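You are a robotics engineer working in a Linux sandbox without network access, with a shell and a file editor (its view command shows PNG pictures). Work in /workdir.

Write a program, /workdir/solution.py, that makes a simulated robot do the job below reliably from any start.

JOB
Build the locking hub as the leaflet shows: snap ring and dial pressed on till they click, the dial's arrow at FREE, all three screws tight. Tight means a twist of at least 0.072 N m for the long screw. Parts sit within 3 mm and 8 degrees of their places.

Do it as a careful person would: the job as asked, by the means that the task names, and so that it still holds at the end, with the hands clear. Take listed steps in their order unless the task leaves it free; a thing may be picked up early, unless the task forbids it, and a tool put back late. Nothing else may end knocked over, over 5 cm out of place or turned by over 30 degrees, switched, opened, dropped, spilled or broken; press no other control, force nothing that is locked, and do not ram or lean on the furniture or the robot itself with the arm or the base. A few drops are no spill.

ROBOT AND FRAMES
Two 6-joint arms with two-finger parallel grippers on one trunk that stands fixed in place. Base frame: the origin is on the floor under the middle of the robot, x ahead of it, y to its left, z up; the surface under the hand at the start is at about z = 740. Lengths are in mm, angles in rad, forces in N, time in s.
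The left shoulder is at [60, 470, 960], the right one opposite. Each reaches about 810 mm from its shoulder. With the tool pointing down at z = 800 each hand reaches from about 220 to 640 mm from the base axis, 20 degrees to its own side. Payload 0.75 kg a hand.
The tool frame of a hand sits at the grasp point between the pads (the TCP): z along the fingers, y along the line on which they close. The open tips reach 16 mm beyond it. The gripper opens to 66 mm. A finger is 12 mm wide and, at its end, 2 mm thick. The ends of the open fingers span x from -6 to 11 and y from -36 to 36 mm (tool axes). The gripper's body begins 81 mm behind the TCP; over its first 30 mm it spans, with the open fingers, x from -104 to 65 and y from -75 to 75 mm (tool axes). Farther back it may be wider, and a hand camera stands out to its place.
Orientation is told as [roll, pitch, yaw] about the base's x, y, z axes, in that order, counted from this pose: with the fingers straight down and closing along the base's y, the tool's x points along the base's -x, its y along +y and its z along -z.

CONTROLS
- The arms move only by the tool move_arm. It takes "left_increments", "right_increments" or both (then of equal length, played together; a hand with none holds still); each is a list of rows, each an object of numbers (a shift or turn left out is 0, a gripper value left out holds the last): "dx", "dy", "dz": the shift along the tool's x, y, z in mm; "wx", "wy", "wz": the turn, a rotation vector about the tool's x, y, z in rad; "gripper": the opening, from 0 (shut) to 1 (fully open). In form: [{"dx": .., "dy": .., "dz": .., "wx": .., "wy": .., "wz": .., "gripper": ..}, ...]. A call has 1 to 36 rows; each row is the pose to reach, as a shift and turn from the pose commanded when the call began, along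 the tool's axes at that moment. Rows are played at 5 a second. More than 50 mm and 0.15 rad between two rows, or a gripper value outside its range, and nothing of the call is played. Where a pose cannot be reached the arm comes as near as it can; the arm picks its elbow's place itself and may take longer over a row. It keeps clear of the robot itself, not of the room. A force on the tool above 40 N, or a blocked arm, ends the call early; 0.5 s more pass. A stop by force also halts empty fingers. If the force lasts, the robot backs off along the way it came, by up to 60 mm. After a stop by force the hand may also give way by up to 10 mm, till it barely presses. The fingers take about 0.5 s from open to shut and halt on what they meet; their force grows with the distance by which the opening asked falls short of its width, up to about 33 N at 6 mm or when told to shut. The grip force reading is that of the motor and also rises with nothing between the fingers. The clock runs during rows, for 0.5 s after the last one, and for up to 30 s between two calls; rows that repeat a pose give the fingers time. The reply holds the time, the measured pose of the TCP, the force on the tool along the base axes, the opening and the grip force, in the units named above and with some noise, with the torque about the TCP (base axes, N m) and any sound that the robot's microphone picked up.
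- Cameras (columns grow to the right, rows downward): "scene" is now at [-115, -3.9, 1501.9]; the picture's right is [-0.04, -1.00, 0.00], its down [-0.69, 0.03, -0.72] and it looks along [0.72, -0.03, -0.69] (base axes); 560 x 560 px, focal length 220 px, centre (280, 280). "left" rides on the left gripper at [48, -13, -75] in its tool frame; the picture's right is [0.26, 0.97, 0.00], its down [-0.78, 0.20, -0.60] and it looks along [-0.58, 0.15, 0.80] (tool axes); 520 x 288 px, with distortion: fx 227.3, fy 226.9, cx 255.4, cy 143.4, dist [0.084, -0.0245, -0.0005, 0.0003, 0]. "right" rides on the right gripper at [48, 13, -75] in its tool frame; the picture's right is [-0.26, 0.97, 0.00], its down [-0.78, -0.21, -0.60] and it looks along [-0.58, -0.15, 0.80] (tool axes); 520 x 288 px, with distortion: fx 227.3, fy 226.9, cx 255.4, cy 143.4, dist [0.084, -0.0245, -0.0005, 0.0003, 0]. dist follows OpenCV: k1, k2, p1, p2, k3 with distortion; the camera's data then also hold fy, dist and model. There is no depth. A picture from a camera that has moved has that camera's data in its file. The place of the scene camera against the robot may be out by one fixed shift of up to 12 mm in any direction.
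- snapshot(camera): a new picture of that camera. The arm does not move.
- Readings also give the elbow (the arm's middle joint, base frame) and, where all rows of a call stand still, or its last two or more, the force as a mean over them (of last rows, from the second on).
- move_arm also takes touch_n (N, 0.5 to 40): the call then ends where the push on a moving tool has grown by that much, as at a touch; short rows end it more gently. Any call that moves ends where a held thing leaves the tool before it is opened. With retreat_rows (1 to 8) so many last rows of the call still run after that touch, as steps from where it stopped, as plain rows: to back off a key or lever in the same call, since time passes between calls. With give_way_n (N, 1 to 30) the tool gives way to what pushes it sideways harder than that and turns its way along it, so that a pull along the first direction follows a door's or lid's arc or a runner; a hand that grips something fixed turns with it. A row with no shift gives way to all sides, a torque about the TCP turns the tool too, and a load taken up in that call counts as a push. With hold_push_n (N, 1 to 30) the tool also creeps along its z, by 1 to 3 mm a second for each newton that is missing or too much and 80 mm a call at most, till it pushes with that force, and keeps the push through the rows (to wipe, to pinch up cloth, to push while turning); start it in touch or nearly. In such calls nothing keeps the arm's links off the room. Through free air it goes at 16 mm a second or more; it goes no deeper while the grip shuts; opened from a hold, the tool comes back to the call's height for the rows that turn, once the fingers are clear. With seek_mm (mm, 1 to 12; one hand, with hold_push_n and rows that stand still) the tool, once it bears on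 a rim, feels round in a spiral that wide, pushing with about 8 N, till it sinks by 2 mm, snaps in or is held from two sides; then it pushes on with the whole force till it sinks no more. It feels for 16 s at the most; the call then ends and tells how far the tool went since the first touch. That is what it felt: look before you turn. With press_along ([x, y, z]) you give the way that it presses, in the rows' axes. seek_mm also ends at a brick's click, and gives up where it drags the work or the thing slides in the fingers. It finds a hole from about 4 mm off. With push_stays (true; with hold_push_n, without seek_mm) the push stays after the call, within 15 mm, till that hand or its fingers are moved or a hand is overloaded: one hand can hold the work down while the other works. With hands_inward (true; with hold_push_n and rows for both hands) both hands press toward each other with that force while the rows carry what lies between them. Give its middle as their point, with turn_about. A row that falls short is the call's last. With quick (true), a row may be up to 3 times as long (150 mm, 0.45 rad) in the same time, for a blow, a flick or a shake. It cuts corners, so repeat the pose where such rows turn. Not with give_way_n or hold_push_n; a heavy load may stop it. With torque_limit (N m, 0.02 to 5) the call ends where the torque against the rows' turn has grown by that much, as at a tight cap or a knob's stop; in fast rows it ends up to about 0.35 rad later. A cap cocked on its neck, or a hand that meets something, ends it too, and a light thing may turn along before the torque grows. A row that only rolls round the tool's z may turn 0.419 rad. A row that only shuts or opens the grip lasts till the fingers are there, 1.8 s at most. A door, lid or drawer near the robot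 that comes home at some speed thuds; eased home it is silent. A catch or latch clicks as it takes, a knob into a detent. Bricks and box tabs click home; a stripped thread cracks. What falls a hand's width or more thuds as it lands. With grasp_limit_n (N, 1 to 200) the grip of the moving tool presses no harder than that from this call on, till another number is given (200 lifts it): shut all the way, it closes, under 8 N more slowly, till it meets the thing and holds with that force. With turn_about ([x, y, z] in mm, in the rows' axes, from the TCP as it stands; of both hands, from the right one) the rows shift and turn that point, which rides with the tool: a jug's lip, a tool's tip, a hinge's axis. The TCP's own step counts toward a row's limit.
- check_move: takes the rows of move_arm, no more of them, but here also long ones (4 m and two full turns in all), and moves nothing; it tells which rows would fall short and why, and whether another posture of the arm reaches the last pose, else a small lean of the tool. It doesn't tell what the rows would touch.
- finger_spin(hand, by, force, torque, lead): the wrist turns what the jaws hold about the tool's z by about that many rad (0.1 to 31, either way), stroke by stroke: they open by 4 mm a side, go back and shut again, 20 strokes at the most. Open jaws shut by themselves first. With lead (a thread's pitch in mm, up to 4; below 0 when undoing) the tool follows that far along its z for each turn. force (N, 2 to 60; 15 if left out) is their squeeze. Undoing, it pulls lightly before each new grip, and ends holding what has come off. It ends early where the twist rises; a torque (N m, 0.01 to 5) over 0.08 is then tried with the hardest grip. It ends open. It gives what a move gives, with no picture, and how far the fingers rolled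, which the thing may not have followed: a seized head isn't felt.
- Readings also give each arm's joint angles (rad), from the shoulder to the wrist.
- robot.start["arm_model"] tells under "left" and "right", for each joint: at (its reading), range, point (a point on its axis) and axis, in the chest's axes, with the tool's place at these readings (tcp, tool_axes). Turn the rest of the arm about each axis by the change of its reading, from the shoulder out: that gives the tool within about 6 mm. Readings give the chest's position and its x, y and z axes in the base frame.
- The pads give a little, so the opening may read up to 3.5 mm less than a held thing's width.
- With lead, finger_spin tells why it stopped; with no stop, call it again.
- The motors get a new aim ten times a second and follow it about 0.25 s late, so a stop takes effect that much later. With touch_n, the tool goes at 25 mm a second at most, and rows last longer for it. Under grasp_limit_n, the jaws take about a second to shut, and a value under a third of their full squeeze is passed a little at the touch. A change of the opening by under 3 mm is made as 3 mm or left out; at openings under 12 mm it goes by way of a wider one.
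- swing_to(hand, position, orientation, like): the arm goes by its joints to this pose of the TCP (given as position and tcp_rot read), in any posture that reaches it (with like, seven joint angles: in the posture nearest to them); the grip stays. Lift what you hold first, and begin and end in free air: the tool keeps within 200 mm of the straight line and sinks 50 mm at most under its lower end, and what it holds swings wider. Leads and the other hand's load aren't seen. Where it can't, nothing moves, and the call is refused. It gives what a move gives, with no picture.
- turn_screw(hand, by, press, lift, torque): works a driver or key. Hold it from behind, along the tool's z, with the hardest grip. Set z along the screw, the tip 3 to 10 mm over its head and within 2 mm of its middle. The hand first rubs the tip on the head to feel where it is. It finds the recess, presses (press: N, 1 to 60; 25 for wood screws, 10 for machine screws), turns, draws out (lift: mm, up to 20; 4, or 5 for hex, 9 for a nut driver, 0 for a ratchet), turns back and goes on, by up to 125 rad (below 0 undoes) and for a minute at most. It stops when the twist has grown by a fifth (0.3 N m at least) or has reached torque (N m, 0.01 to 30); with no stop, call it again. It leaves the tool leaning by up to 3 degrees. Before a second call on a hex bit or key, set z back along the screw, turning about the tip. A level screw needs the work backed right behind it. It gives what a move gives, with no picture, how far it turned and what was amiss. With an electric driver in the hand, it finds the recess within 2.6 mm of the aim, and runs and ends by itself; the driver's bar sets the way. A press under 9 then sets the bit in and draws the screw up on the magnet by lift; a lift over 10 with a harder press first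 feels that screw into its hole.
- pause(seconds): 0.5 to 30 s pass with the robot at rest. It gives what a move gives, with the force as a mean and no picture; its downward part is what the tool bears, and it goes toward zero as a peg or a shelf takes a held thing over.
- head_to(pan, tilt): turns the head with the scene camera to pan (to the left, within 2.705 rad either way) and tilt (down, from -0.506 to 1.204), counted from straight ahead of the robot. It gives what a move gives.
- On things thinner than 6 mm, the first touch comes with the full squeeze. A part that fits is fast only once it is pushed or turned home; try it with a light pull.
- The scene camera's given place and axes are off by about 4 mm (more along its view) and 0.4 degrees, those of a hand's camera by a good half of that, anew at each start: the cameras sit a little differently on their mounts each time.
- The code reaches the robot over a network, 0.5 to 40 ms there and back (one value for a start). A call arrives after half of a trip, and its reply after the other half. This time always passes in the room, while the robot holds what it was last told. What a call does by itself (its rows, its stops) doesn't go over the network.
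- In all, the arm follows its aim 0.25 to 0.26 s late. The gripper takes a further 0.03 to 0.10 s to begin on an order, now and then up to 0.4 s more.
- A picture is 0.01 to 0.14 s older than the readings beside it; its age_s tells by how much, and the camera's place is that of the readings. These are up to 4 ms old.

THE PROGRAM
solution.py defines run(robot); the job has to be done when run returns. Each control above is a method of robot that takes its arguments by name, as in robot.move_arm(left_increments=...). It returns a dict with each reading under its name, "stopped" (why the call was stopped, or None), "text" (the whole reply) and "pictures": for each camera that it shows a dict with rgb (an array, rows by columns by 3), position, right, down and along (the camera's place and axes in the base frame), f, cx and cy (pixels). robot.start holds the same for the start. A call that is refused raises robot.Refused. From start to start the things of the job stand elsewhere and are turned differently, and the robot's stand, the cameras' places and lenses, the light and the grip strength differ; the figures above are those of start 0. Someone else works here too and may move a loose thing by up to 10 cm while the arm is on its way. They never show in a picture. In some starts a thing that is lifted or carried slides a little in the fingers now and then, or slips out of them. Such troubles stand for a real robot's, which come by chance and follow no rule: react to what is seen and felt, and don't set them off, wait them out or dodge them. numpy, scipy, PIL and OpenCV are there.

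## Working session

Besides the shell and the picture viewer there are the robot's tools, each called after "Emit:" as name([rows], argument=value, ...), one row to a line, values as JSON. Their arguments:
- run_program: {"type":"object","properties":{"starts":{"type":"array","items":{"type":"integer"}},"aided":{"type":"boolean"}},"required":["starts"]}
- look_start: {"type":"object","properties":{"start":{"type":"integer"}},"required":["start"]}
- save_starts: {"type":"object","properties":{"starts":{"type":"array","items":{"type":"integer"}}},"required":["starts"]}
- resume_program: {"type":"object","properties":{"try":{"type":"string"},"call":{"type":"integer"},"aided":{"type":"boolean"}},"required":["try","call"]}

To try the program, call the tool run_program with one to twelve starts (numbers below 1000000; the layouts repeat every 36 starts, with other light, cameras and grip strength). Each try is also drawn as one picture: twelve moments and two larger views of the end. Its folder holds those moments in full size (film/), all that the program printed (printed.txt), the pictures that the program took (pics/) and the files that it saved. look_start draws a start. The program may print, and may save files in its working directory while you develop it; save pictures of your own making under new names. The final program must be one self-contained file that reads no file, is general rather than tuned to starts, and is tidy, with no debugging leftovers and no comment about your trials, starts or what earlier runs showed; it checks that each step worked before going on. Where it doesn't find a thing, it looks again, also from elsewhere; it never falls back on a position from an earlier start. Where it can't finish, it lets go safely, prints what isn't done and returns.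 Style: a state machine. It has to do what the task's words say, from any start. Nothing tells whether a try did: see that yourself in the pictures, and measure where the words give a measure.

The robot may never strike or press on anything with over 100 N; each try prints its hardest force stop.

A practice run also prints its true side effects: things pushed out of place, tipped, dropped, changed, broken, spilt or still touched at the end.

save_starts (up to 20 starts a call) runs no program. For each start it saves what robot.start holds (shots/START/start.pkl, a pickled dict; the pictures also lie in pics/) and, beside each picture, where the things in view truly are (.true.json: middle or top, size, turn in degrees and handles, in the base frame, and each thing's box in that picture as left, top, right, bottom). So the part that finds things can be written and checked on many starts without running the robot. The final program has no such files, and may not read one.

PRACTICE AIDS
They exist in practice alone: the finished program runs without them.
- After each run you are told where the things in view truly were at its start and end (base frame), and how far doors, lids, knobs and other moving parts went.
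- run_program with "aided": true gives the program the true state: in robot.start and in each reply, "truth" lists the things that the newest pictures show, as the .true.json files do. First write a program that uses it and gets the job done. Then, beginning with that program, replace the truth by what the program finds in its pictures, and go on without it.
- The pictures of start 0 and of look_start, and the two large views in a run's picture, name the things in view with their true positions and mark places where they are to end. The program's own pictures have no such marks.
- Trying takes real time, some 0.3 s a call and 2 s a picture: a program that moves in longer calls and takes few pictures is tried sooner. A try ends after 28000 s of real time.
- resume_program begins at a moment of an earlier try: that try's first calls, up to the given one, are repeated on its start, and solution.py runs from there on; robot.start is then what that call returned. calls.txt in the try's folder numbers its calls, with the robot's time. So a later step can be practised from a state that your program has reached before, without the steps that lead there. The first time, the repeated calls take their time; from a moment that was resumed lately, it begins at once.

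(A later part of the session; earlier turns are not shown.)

```bash
cd /workdir; cat src/d_camera.py src/d_fit.py src/e_shapes.py
```

```text
# ---------------------------------------------------------------- pictures

LIGHT = np.array([1.0, 1.0, 1.0]) / 3
DARK = -LIGHT
RED = np.array([1.0, -0.5, -0.5])
GREEN = np.array([-0.5, 1.0, -0.5])
YELLOW = np.array([0.5, 0.5, -1.0])
BLUE = np.array([-1.0, 0.0, 1.0])
ANY = np.zeros(3)

FINGER = np.array([[8.3, 0.75, 18.2], [-1.5, 0.3, 17.0], [-23.6, 6.3, -45.0], [17.1, 19.1, -25.0]])
FINGER_HULLS = [
    np.vstack([FINGER, [[-34, 9, -75], [20.5, 26, -42], [18, 7, -36], [20, 34, -70]]]),
    np.array([[18, 7, -36], [25, 8, -46], [28, 9, -56], [27, 10, -66], [18, 26, -36], [25, 26, -46],
              [28, 27, -56], [27, 28, -66], [0, 10, -75], [0, 30, -75]], float)]
HAND_HULLS = [np.array([[x, y, z] for x in (-30, 30) for y in (-75, 75) for z in (-81, -110)], float),
              np.array([[x, y, z] for x, z in ((57, -68), (70, -85), (30, -100), (30, -60)) for y in (-27, 27)], float),
              np.array([[x, y, z] for x in (-104, -40) for y in (-30, 30) for z in (-81, -110)], float)]


def nominal_mount(sign):
    """A hand camera's place in the tool frame, as drawn."""
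    along = unit(np.array([-0.577, -0.1535 * sign, 0.802]))
    right = np.array([-0.2565 * sign, 0.9665, 0.0])
    right = unit(right - along * (right @ along))
    return pose([47.7, 12.6 * sign, -74.8], np.column_stack([right, np.cross(along, right), along]))


def on_fingers(points, width):
    """Points of one finger, put on both fingers at this opening."""
    return [(points + [0, width / 2, 0]) * [1, side, 1] for side in (1, -1)]


class Picture:
    """One picture with its lens, the camera's place, and the pixels that something near hides."""

    def __init__(self, data, place, side=None):
        self.pose, self.side = place, side
        self.tones = 60 * np.log(data["rgb"].astype(np.float32) + 25)
        self.slopes = [ndimage.gaussian_filter(self.tones, (1.3, 1.3, 0), order) for order in ((0, 1, 0), (1, 0, 0))]
        self.focal = np.array([data["f"], data.get("fy", data["f"])])
        self.centre = np.array([data["cx"], data["cy"]])
        self.dist = np.asarray(data.get("dist", np.zeros(5)), float)
        self.blocked = np.zeros(self.tones.shape[:2], np.uint8)

    def pixels(self, P):
        """Where points in the camera's frame are seen."""
        z = np.maximum(P[..., 2], 1.0)
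        x, y = np.clip(P[..., 0] / z, -1.6, 1.6), np.clip(P[..., 1] / z, -1.6, 1.6)
        k1, k2, p1, p2, k3 = self.dist
        r = x * x + y * y
        g = 1 + np.minimum(r, 2.0) * (k1 + np.minimum(r, 2.0) * (k2 + r * k3))
        u = x * g + 2 * p1 * x * y + p2 * (r + 2 * x * x)
        v = y * g + p1 * (r + 2 * y * y) + 2 * p2 * x * y
        return np.stack([u, v], -1) * self.focal + self.centre

    def project(self, P):
        return self.pixels(apply(inv(self.pose), P))

    def rays(self, uv):
        K = np.array([[self.focal[0], 0, self.centre[0]], [0, self.focal[1], self.centre[1]], [0, 0, 1]])
        xy = cv2.undistortPoints(np.asarray(uv, float).reshape(-1, 1, 2), K, self.dist).reshape(-1, 2)
        return unit(np.c_[xy, np.ones(len(xy))]) @ self.pose[:3, :3].T

    def clear(self, uv):
        rows, cols = self.blocked.shape
        u, v = np.round(uv[..., 0]).astype(int), np.round(uv[..., 1]).astype(int)
        inside = (u > 2) & (u < cols - 3) & (v > 2) & (v < rows - 3)
        return inside & (self.blocked[np.clip(v, 0, rows - 1), np.clip(u, 0, cols - 1)] == 0)

    def cover(self, points, margin=2):
        """Marks what the hull of these points hides."""
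        a, b = np.triu_indices(len(points), 1)
        dense = np.vstack([points[a] + t * (points[b] - points[a]) for t in (0, 0.25, 0.5, 0.75, 1)])
        hull = cv2.convexHull(np.round(self.project(dense)).astype(np.int32))
        cv2.fillConvexPoly(self.blocked, hull, 1)
        cv2.polylines(self.blocked, [hull], True, 1, 2 * margin)


def sample(image, uv):
    uv = uv.astype(np.float32)
    return cv2.remap(image, uv[..., 0], uv[..., 1], cv2.INTER_LINEAR, borderMode=cv2.BORDER_REPLICATE)


# ---------------------------------------------------------------- shapes and their fitting
#
# An edge sample is a row of four vectors: its point, the direction of the edge, the direction that
# leads off the face that it bounds, and the tone by which that face stands out from what is beside it.

def polygon(radius, centre=(0, 0), n=None):
    """Corners that run anticlockwise round a circle and close on the first."""
    n = n or int(np.clip(2.6 * radius, 16, 110))
    angles = np.arange(n + 1) * 2 * np.pi / n
    return np.c_[np.cos(angles), np.sin(angles)] * radius / np.cos(np.pi / n) + centre[:2]


def rounded_square(half, power=2.7):
    corners = unit(polygon(18.0))
    return corners * half / (abs(corners) ** power).sum(1, keepdims=True) ** (1 / power)


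def rectangle(half_x, half_y, centre=(0, 0)):
    return np.array([[1, 1], [-1, 1], [-1, -1], [1, -1], [1, 1]]) * [half_x, half_y] + np.array(centre, float)


def segment(a, b, out, tone, n):
    a, b = np.array(a, float), np.array(b, float)
    t = (np.arange(n)[:, None] + 0.5) / n
    return np.c_[a + t * (b - a), np.tile(np.r_[unit(b - a), out, tone], (n, 1))]


def rim(corners, z, tone, step=2.0, hole=False):
    """Level edges through corners that run anticlockwise round a face, or round a hole in it."""
    corners = np.c_[np.array(corners, float), np.full(len(corners), z)]
    return np.vstack([segment(a, b, unit(np.cross(b - a, -UP if hole else UP)), tone, max(1, int(norm(b - a) / step)))
                      for a, b in zip(corners, corners[1:])])


def circle(radius, z, tone, centre=(0, 0), hole=False):
    return rim(polygon(radius, centre), z, tone, hole=hole)


def tube(outer, z0, z1, inner=0.0, centre=(0, 0)):
    return np.array([centre[0], centre[1], outer, inner, z0, z1], float)


class Wall:
    """An upright wall round a convex solid or a bore. Which of its edges show depends on the eye."""

    def __init__(self, corners, z0, z1, tone, bevel=0.3, foot=True, top=True, brow=None, hole=False, step=2.0):
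        self.corners, self.z0, self.z1, self.tone, self.hole, self.step = corners, z0, z1, tone, hole, step
        self.rims = []
        for wanted, z, way in ((foot, z0, -1), (top, z1, 1)):
            edges = rim(corners, z, tone, step, hole)
            edges[:, :3] -= bevel * (edges[:, 6:9] + way * UP)
            self.rims += [(edges, z, way)] * wanted
        if brow is not None:
            edges = rim(corners, z1, brow, step, hole)
            edges[:, :3] -= 2 * bevel * edges[:, 6:9]
            self.rims.append((edges, z1, -1))

    def outline(self, eye):
        found = [edges[(((eye - edges[:, :3]) * edges[:, 6:9]).sum(1) > 0) != ((eye[2] - z) * way > 0)]
                 for edges, z, way in self.rims]
        to = self.corners[:-1] - eye[:2]
        middle = to.mean(0)
        bearing = np.arctan2(to @ [-middle[1], middle[0]], to @ middle)
        if not self.hole and np.ptp(bearing) < 2.2:
            for k, side in ((bearing.argmax(), 1), (bearing.argmin(), -1)):
                found.append(segment([*self.corners[k], self.z0 + 1], [*self.corners[k], self.z1 - 1],
                                     side * unit(np.cross(UP, [*to[k], 0])), self.tone,
                                     int(max(3, 1.5 * (self.z1 - self.z0) / self.step))))
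        return found


class Shape:
    """A thing's fixed edges, its walls, and the tubes by which it hides what lies behind it."""

    def __init__(self, edges=(), walls=(), tubes=()):
        self.edges, self.walls, self.tubes = list(edges), list(walls), np.array(tubes).reshape(-1, 6)

    def outline(self, eye):
        edges = np.vstack([np.zeros((0, 12)), *self.edges, *(e for wall in self.walls for e in wall.outline(eye))])
        return edges[~self.hides(edges[:, :3], eye)]

    def hides(self, P, eye):
        """Which points cannot be seen from the eye."""
        x, y, outer, inner, z0, z1 = self.tubes.T
        ray = unit(eye - P)[:, :, None]
        climb = np.where(abs(ray[:, 2]) < 1e-6, 1e-6, ray[:, 2])
        first, last = np.sort([(z0 - P[:, 2:]) / climb, (z1 - P[:, 2:]) / climb], 0)
        first, u, v = np.maximum(first, 0.5), P[:, :1] - x, P[:, 1:2] - y
        nearest = np.clip(-(u * ray[:, 0] + v * ray[:, 1]) / (1.000001 - climb ** 2), first, last)
        r = [np.hypot(u + t * ray[:, 0], v + t * ray[:, 1]) for t in (nearest, first, last)]
        return ((first < last) & (r[0] < outer) & (np.maximum(r[1], r[2]) > inner)).any(1)


class Thing:
    """A shape at a pose."""

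    def __init__(self, shape, pose):
        self.shape, self.pose = shape, pose


def edges_in_view(shape, T, eye, others=()):
    """The edge samples of a shape at pose T that show past other shapes, each given with its pose."""
    edges = shape.outline(apply(inv(T), eye))
    for other, S in others:
        edges = edges[~other.hides(apply(inv(S) @ T, edges[:, :3]), apply(inv(S), eye))]
    return edges


def project_edges(picture, T, edges):
    """Edge samples in a picture, and the directions along and across them. T is in the camera's frame."""
    P = apply(T, edges[:, :3])
    uv = picture.pixels(P)
    along = unit(picture.pixels(P + 0.1 * edges[:, 3:6] @ T[:3, :3].T) - uv)
    across = np.c_[along[:, 1], -along[:, 0]]
    off_face = picture.pixels(P + 0.1 * edges[:, 6:9] @ T[:3, :3].T) - uv
    return uv, along, across * np.where((off_face * across).sum(1) < 0, -1, 1)[:, None]


def edge_strength(slope, edges):
    """How well slopes of tone (samples, places, channels) agree with what each edge sample expects."""
    unsigned = np.sqrt((slope @ LIGHT) ** 2 + 0.6 * (slope @ BLUE) ** 2)
    return np.where(edges[:, 9:].any(1)[:, None], -np.einsum("nsc,nc->ns", slope, edges[:, 9:]), unsigned)


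class Match:
    """The steps in tone that lie across a thing's edge samples in one picture."""

    def __init__(self, picture, T, edges, reach):
        uv, along, across = project_edges(picture, T, edges)
        steps = np.arange(-reach - 1.5, reach + 1.51, 0.5)
        line = uv[:, None] + steps[:, None] * across[:, None]
        profile = sum(sample(picture.tones, line + k * along[:, None]) for k in (-0.8, 0, 0.8)) / 3
        strength = edge_strength(2 * ndimage.gaussian_filter1d(profile, 1.2, axis=1, order=1, mode="nearest"), edges)
        middle = strength[:, 1:-1]
        peaks = (middle >= strength[:, :-2]) & (middle > strength[:, 2:]) & (middle > 1.5) & picture.clear(line[:, 1:-1])
        merit = np.where(peaks, np.sqrt(abs(middle)) * np.exp(-0.5 * (steps[1:-1] / (0.9 * reach)) ** 2), 0)
        rows, best = np.arange(len(uv)), merit.argmax(1) + 1
        before, peak, after = (strength[rows, best + k] for k in (-1, 0, 1))
        offset = steps[best] + 0.25 * (before - after) / np.minimum(before - 2 * peak + after, -1e-6)
        seen = picture.clear(uv)
        found = seen & (merit.max(1) > 0)
        self.picture, self.seen, self.points, self.across = picture, int(seen.sum()), edges[found, :3], across[found]
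        self.targets, self.weights = (uv + across * offset[:, None])[found], np.minimum(peak[found] / 7, 1)

    def weigh(self, T, scale):
        """What the match tells of a small motion of the thing, and where it pulls it."""
        P = apply(T, self.points)
        miss = ((self.targets - self.picture.pixels(P)) * self.across).sum(1)
        gain = self.across * self.picture.focal / P[:, 2:]
        push = np.c_[gain, -(gain * P[:, :2]).sum(1) / P[:, 2]] @ T[:3, :3]
        J = np.c_[push, np.cross(self.points, push)]
        trust = self.weights / (1 + (miss / scale) ** 2) ** 2
        self.merit = float((np.sqrt(self.weights) / (1 + miss ** 4)).sum())
        return J.T @ (J * trust[:, None]), J.T @ (trust * miss)


def doubt(sigmas, node=None, about=None):
    """The covariance of a pose from its doubts in mm and rad: along its own axes, or those of another frame."""
    A = np.eye(6) if node is None else adjoint(inv(node.pose) @ about)
    return A @ np.diag(np.square(sigmas)) @ A.T


class Fit:
    """Fits things to pictures. Those things and cameras whose doubt is given move; the others stay.

    `riding` names the camera that a thing is carried with. `hiding` lists things that only hide the others.
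    """

    def __init__(self, things, pictures, doubts, reaches=(5, 3, 2), starts=(), riding=(), hiding=()):
        self.poses = {node: node.pose for node in (*things, *pictures, *hiding)}
        self.poses.update(starts)
        self.slots = {node: slice(6 * k, 6 * k + 6) for k, node in enumerate(doubts)}
        for reach in reaches:
            views = [(picture, thing, self.visible(thing, picture, (*things, *hiding)))
                     for picture in pictures for thing in things]
            self.matches = {(picture, thing): Match(picture, self.between(picture, thing), edges, reach)
                            for picture, thing, edges in views if len(edges)}
            for k in range(4):
                self.settle(doubts, dict(riding), max(0.5, 0.35 * reach * 0.7 ** k))

    def between(self, a, b):
        return inv(self.poses[a]) @ self.poses[b]

    def visible(self, thing, picture, others):
        return edges_in_view(thing.shape, self.poses[thing], self.poses[picture][:3, 3],
                             [(other.shape, self.poses[other]) for other in others if other is not thing])

    def settle(self, doubts, riding, scale):
        """One step toward the poses that agree best with the matches and with what was believed."""
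        ties = [(*pair, *match.weigh(self.between(*pair), scale)) for pair, match in self.matches.items()]
        for node, covariance in doubts.items():
            carrier, information = riding.get(node), np.linalg.inv(covariance)
            believed = self.poses[carrier] @ inv(carrier.pose) @ node.pose if carrier else node.pose
            ties.append((carrier, node, information, -information @ untwist(inv(believed) @ self.poses[node])))
        self.information, total = np.zeros((6 * len(doubts),) * 2), np.zeros(6 * len(doubts))
        for a, b, information, pull in ties:
            A = np.zeros((6, len(total)))
            if a in self.slots:
                A[:, self.slots[a]] = -adjoint(self.between(b, a))
            if b in self.slots:
                A[:, self.slots[b]] = np.eye(6)
            self.information += A.T @ information @ A
            total += A.T @ pull
        step = np.linalg.solve(self.information, total)
        for node, slot in self.slots.items():
            self.poses[node] = self.poses[node] @ twist(step[slot])

    def covariance(self, node):
        return np.linalg.inv(self.information)[self.slots[node], self.slots[node]]

    def score(self, *nodes, least=20):
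        """The share of the edges in view that were found in their places: of all, of a thing, or in a picture."""
        matches = [match for pair, match in self.matches.items() if all(node in pair for node in nodes)]
        return sum(match.merit for match in matches) / max(sum(match.seen for match in matches), least)


def agreement(shape, picture, T, shifts, hiding=()):
    """How well the outline of a shape at pose T lies on the picture's edges, for each of some shifts."""
    edges = edges_in_view(shape, T, picture.pose[:3, 3], [(other.shape, other.pose) for other in hiding])
    if not len(edges):
        return np.zeros(len(shifts))
    edges = edges[::1 + len(edges) * len(shifts) // 150000]
    across = project_edges(picture, inv(picture.pose) @ T, edges)[2]
    uv = picture.project(apply(T, edges[:, :3])[:, None] + shifts)
    slope = sum(sample(picture.slopes[k], uv) * across[:, k, None, None] for k in (0, 1))
    clear = picture.clear(uv)
    return (np.clip(edge_strength(slope, edges) / 4, -0.3, 1) * clear).sum(0) / np.maximum(clear.sum(0), len(edges) / 2)


def peaks(shape, picture, guesses, span, count, hiding=()):
    """The likeliest poses of a shape among those that lie within `span` mm beside some guesses."""
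    step = max(norm(guesses[0][:3, 3] - picture.pose[:3, 3]) / 150.0, span / 40.0)
    ticks = np.arange(-int(span / step), int(span / step) + 1) * step
    shifts, found = np.array([[x, y, 0.0] for x in ticks for y in ticks]), []
    for guess in guesses:
        value = agreement(shape, picture, guess, shifts, hiding).reshape(len(ticks), -1)
        found += [(value.flat[k], shifted(guess, shifts[k]))
                  for k in np.flatnonzero(value == ndimage.maximum_filter(value, 5))]
    return [T for _, T in sorted(found, key=lambda peak: -peak[0])[:count]]


def best_turns(shape, pictures, T, period, count=2):
    """The likeliest turns of a shape about its own axis."""
    turns = [T @ pose(R=rot_z(a)) for a in np.arange(0, period, 0.06)]
    merit = [sum(agreement(shape, picture, S, np.zeros((1, 3)))[0] for picture in pictures) for S in turns]
    best = np.flatnonzero(merit == ndimage.maximum_filter1d(merit, 5, mode="wrap"))
    return [turns[k] for k in sorted(best, key=lambda k: -merit[k])[:count]]


def refine(shape, pictures, T, sigmas, reaches=(5, 3, 2), hiding=()):
    """The score and the pose of a shape that is fitted from a guess."""
    thing = Thing(shape, T)
    fit = Fit([thing], pictures, {thing: doubt(sigmas, thing, pose(T[:3, 3]))}, reaches, hiding=hiding)
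    return fit.score(), fit.poses[thing]


def spots(shape, pictures, guesses, span, sigmas, period=0.0, tries=3, hiding=()):
    """Poses of a shape near some guesses, the likeliest first; at any turn if its look repeats only after `period`."""
    starts = peaks(shape, pictures[-1], guesses, span, tries, hiding)
    if period:
        centred = [refine(shape, pictures, T, np.r_[sigmas[:5], 1e-3], (4, 2), hiding)[1] for T in starts]
        starts = [S for T in centred for S in best_turns(shape, pictures, T, period)]
    return ranked((-score, T) for score, T in (refine(shape, pictures, T, sigmas, hiding=hiding) for T in starts))


def spot(shape, pictures, guesses, span, sigmas, period=0.0, tries=3, hiding=()):
    """The score and the pose of a shape near some guesses."""
    return refine(shape, pictures, spots(shape, pictures, guesses, span, sigmas, period, tries, hiding)[0], sigmas, (2,), hiding)


def fit_mount(data, sign, width):
    """A hand camera's true place on its hand, from the outline of the fingers."""
    near, far, back, outer = FINGER
    one = [(0.85 * near + 0.15 * far, 0.85 * far + 0.15 * near, [0, -1, 1], 8),
           (0.97 * far + 0.03 * back, back, [-1, -1, 0], 25), (0.95 * near + 0.05 * outer, outer, [1, 0, 0.3], 25)]
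    edges = [segment(*on_fingers(np.array([a, b]), width)[k], np.array(out) * [1, side, 1], DARK, n)
             for a, b, out, n in one for k, side in enumerate((1, -1))]
    fingers, picture = Thing(Shape(edges), inv(nominal_mount(sign))), Picture(data, np.eye(4))
    fits = [Fit([fingers], [picture], {fingers: doubt([3, 3, 3, 0.004, 0.004, 0.004])}, (8, 5, 3, 2),
                {fingers: fingers.pose @ pose(3.5 * (np.array(shift) - 1))}) for shift in np.ndindex(3, 3, 3)]
    best = max(fits, key=Fit.score)
    return best.score(), inv(best.poses[fingers])


# ---------------------------------------------------------------- the parts of the hub
#
# A part's frame lies in the middle of its underside, with its axes as the base's once it is fitted.
# The base's frame lies in the middle of the flange's top.

FLANGE = 770.0
BOLT_CIRCLE = 37.5
SCREW_PLACES = [polar(BOLT_CIRCLE, np.radians(a)) for a in (0, 130, -130)]
PIN_PLACES = [polar(BOLT_CIRCLE, np.radians(a)) for a in (45, -45)]
ARROW = [(1.55, -12.2), (1.55, 7.7), (4.5, 7.7), (0, 20.1), (-4.5, 7.7), (-1.55, 7.7), (-1.55, -12.2), (1.55, -12.2)]


def holes(radius, z, places):
    return [circle(radius, z, LIGHT, place, hole=True) for place in places]


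def tabs(inner, outer, half, z, tone, hole=False):
    """The outline of two lugs or keyways, to the left and to the right."""
    corners = np.array([(half, inner), (half, outer), (-half, outer), (-half, inner)])
    return [rim(side * corners, z, tone, 1.0, hole) for side in (1, -1)]


def between_tabs(edges):
    return edges[abs(edges[:, 0]) > 5.5]


def ring(outer, inner, height, tone, bevel):
    return Shape(walls=[Wall(polygon(outer), 0, height, tone, bevel),
                        Wall(polygon(inner), 0, height, tone + 0.5 * LIGHT, bevel, brow=LIGHT, hole=True)],
                 tubes=[tube(outer - 1, 0.5, height - 0.5, inner + 0.8)])


BASE = Shape([*holes(2.45, 0, SCREW_PLACES), *holes(4.05, 0, PIN_PLACES), circle(6.75, 33.1, ANY),
              *[circle(5.1, -18.2, LIGHT, corner) for corner in rectangle(46.35, 58.4)[:4]]],
             [Wall(rectangle(58.6, 70.75), -29, -22, DARK, 0.4, step=4.0),
              Wall(polygon(48.05), -22, 0, ANY, 0.0, foot=False, brow=ANY)],
             [tube(47.0, -22, -0.5), tube(9.5, 0, 24), tube(7.5, 0, 32)])
PIN = Shape(walls=[Wall(polygon(3.95, n=28), 0, 26, DARK, 0.7)], tubes=[tube(3.3, 0.8, 25.2)])
WASHER = ring(19.0, 11.5, 4, YELLOW, 0.35)
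GEAR = Shape([rim([polar(11.65, k * np.pi / 3 + np.pi / 6)[:2] for k in range(7)], 20, LIGHT, 1.5, hole=True)],
             [Wall(polygon(18.65), 0, 20, DARK, 0.5)], [tube(17.5, 0.6, 19.4, 12.5)])
SNAP_RING = ring(14.0, 8.45, 6, YELLOW, 0.3)
SPRING = Shape(walls=[Wall(polygon(24.35), 0.5, 26, BLUE, 0.0), Wall(polygon(20.4), 0.5, 26, BLUE, 0.0, hole=True)],
               tubes=[tube(23.5, 1, 25, 21.5)])
BODY = Shape([circle(44.9, 34, LIGHT), between_tabs(circle(30.1, 34, LIGHT, hole=True)), *holes(2.95, 34, SCREW_PLACES),
              *holes(3.95, 34, PIN_PLACES), *tabs(31.5, 35.05, 3.95, 34, LIGHT, hole=True)],
             [Wall(polygon(45.05), 0, 34, ANY, 0.5, top=False)], [tube(44.2, 0.6, 33.5, 30.8)])
CLUTCH = Shape(walls=[Wall(polygon(29.5), 0.8, 14, YELLOW, 0.0),
                      *[Wall(rectangle(3.6, 2.9, (0, y)), 0.8, 14, YELLOW, 0.0, step=1.5) for y in (-30.9, 30.9)]],
               tubes=[tube(28.9, 1.2, 13.6, 18), *[tube(2.8, 1.2, 13.6, centre=(0, y)) for y in (-30.5, 30.5)]])
CAM = Shape([circle(7.0, 25.6, ANY)],
            [Wall(polygon(27.0), 5.6, 14.3, LIGHT), Wall(polygon(6.9), 14.3, 25.6, ANY, foot=False, top=False)],
            [tube(26.3, 6.1, 13.8), tube(6.3, 13, 25.1)])
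COVER = Shape([circle(7.5, 20, ANY, hole=True), *holes(2.95, 20, SCREW_PLACES), circle(3.0, 20, GREEN, (0, 30.7)),
               circle(3.0, 20, RED, (0, -30.7))],
              [Wall(polygon(45.0), 0.6, 20, DARK, 0.05, brow=ANY)], [tube(44.2, 1.0, 19.5, 8.0)])
SCREW = Shape([circle(2.75, 64, LIGHT, hole=True)],
              [Wall(polygon(4.55, n=30), 60.5, 64, ANY, 0.65, step=1.0), Wall(polygon(2.5), 0, 60, ANY, top=False, step=3.0)],
              [tube(3.85, 60.7, 63.3)])
DIAL = Shape([rim(ARROW, 25, LIGHT, 1.3)],
             [Wall(polygon(26.5), 1.0, 8, RED), Wall(rectangle(6.15, 21.75), 8, 25, RED, 0.4, foot=False)],
             [tube(25.7, 1.5, 7.5), *[tube(5.7, 7, 24.3, centre=(0, y)) for y in np.linspace(-15.5, 15.5, 9)]])

DRIVER = Shape(walls=[Wall(polygon(2.95), 4, 43.5, ANY, foot=False, top=False),
                      Wall(rounded_square(13.1, 3.0), 43.5, 47.5, YELLOW, 0.8, top=False),
                      Wall(rounded_square(12.1, 3.0), 55.1, 57.6, 0.5 * DARK - YELLOW, 0.0, top=False),
                      Wall(rounded_square(16.3), 66.3, 88, DARK, foot=False, top=False),
                      Wall(rounded_square(16.3), 88, 90.1, YELLOW, 0.0, top=False),
                      Wall(rounded_square(15.6), 90.9, 93, YELLOW, 0.0, foot=False)],
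               tubes=[tube(11.2, 44, 66), tube(15.1, 66, 90.5), tube(2.3, 4, 43)])
BOARD = Shape(holes(4.2, 18, [(-35.4, 69.6), (35.4, 69.6)]), [Wall(rectangle(75.5, 100.8), 0, 12, YELLOW, step=12.0)])
HOLDER = Shape(walls=[Wall(rectangle(30, 69.3), 0, 12, YELLOW, step=4.0),
                      Wall(rectangle(14, 59), 12, 51, YELLOW, foot=False, brow=LIGHT, step=4.0)],
               tubes=[tube(13, 12, 50, centre=(0, y)) for y in np.linspace(-46, 46, 9)])


class Part(Thing):
    """A loose part, how it is gripped, and where it goes. Its pose is where it was last seen.

    period: the turn after which it looks the same (0 if round). span: its width between the fingers.
    aside: how far from its axis the fingers close. low: how far above its underside the fingertips end.
    avoid: how far the fingers must keep round from its lugs or keyways. steep: the most lean that it is lifted with.
    mate: the shape that it is aimed by. play: how far off its mate's axis it may be when it is lowered.
    entry, free, seat: how high over the flange it meets its mate, is let go, and is at home.
    push: the most force that it is lowered with. force: the most that it is pressed home with, if it has to be.
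    """

    def __init__(self, name, shape, radius, height, span, low, entry, free, seat, period=0.0, aside=0.0, avoid=0.0,
                 steep=1.0, place=(0, 0), mate=BASE, play=1.7, squeeze=200.0, spare=7.0, push=3.0, force=0.0):
        super().__init__(shape, None)
        self.name, self.radius, self.height, self.period, self.mate = name, radius, height, period, mate
        self.span, self.low, self.aside, self.avoid, self.steep, self.squeeze = span, low, aside, avoid, steep, squeeze
        self.entry, self.free, self.seat, self.play, self.push, self.force = entry, free, seat, play, push, force
        self.opening = min(span + 2 * spare, OPENING)
        self.home = pose([place[0], place[1], seat])
        self.rod, self.pressed, self.dropped, self.leads = height > 3 * radius, False, False, []

    def hull(self, T):
        return apply(T, [polar(self.radius, a, z) for a in np.arange(12) * np.pi / 6 for z in (0, self.height)])

    def leans(self, T):
        return not self.rod and tilt_of(T) > 0.1

    def attitudes(self):
        """The axes that it may have at rest: standing, and, if it is a thin rod, lying."""
        turns = np.arange(12 if self.shape is PIN else 24) * np.pi / 12
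        return [[np.eye(3)], [rot_z(turn) @ rot_y(np.pi / 2) for turn in turns]][:1 + (self.radius < 10)]

    def laid(self, R, place):
        """Its pose when it rests with these axes, with its middle over a place."""
        hull = self.hull(pose(R=R))
        return pose(place - np.r_[hull.mean(0)[:2], hull[:, 2].min()], R)


class Screw(Part):
    """owed: the turning that the fingers still have to give it. untried: the turns that its recess may have."""

    TURNS = np.arange(18) * np.pi / 36

    def __init__(self, place):
        super().__init__("long screw", SCREW, 4.6, 64, 9.2, 57.5, 54, 4, -6, place=place, mate=COVER, push=6.0)
        self.owed, self.untried, self.tight = 14 * np.pi, np.ones(18, bool), False

    def tried_by(self, first, sweep):
        """The turns of the recess at which a driver takes hold and still has room to twist, as it sweeps clockwise."""
        return (first - self.TURNS) % (np.pi / 2) < sweep - 0.4


def list_parts():
    """The parts in the leaflet's order."""
    return [*[Part("dowel pin", PIN, 4, 26, 8, 15, 0, -8, -11, place=place, play=1.8, push=13.0, force=30.0)
              for place in PIN_PLACES],
            Part("bronze thrust washer", WASHER, 19, 4, 38, -2.5, 24, 5, 0),
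            Part("drive gear", GEAR, 19, 20, 38, 8, 33, 6, 4, period=np.pi / 3, push=6.0),
            Part("snap ring", SNAP_RING, 14, 6, 28, -0.5, 33, 27.5, 25, force=36.0),
            Part("return spring", SPRING, 24.5, 26, 49, 15, 26, 2, 0, play=4.0, squeeze=12.0),
            Part("hub body", BODY, 45, 34, 15, 22, 15, 5, 0, period=2 * np.pi, aside=37.2, avoid=0.45),
            Part("clutch ring", CLUTCH, 33.5, 14, 59, 7.5, 34, 28.5, 26, period=np.pi, avoid=0.45),
            Part("nylon cam", CAM, 27, 26, 14, 16, 40, 36, 35),
            Part("hub cover", COVER, 45, 20, 40.5, 13, 49, 49, 34, period=2 * np.pi, aside=25.0, steep=0.36, spare=3.0,
                 mate=CAM, play=0.9),
            *map(Screw, SCREW_PLACES),
            Part("hub dial", DIAL, 26.5, 25, 53, 2.5, 61, 57, 54, period=2 * np.pi, mate=CAM, spare=6.0, force=36.0)]


def make_driver():
    return Part("stubby screwdriver", DRIVER, 18, 95, 34, 68, 60, 59.5, 56, period=np.pi / 2)
```

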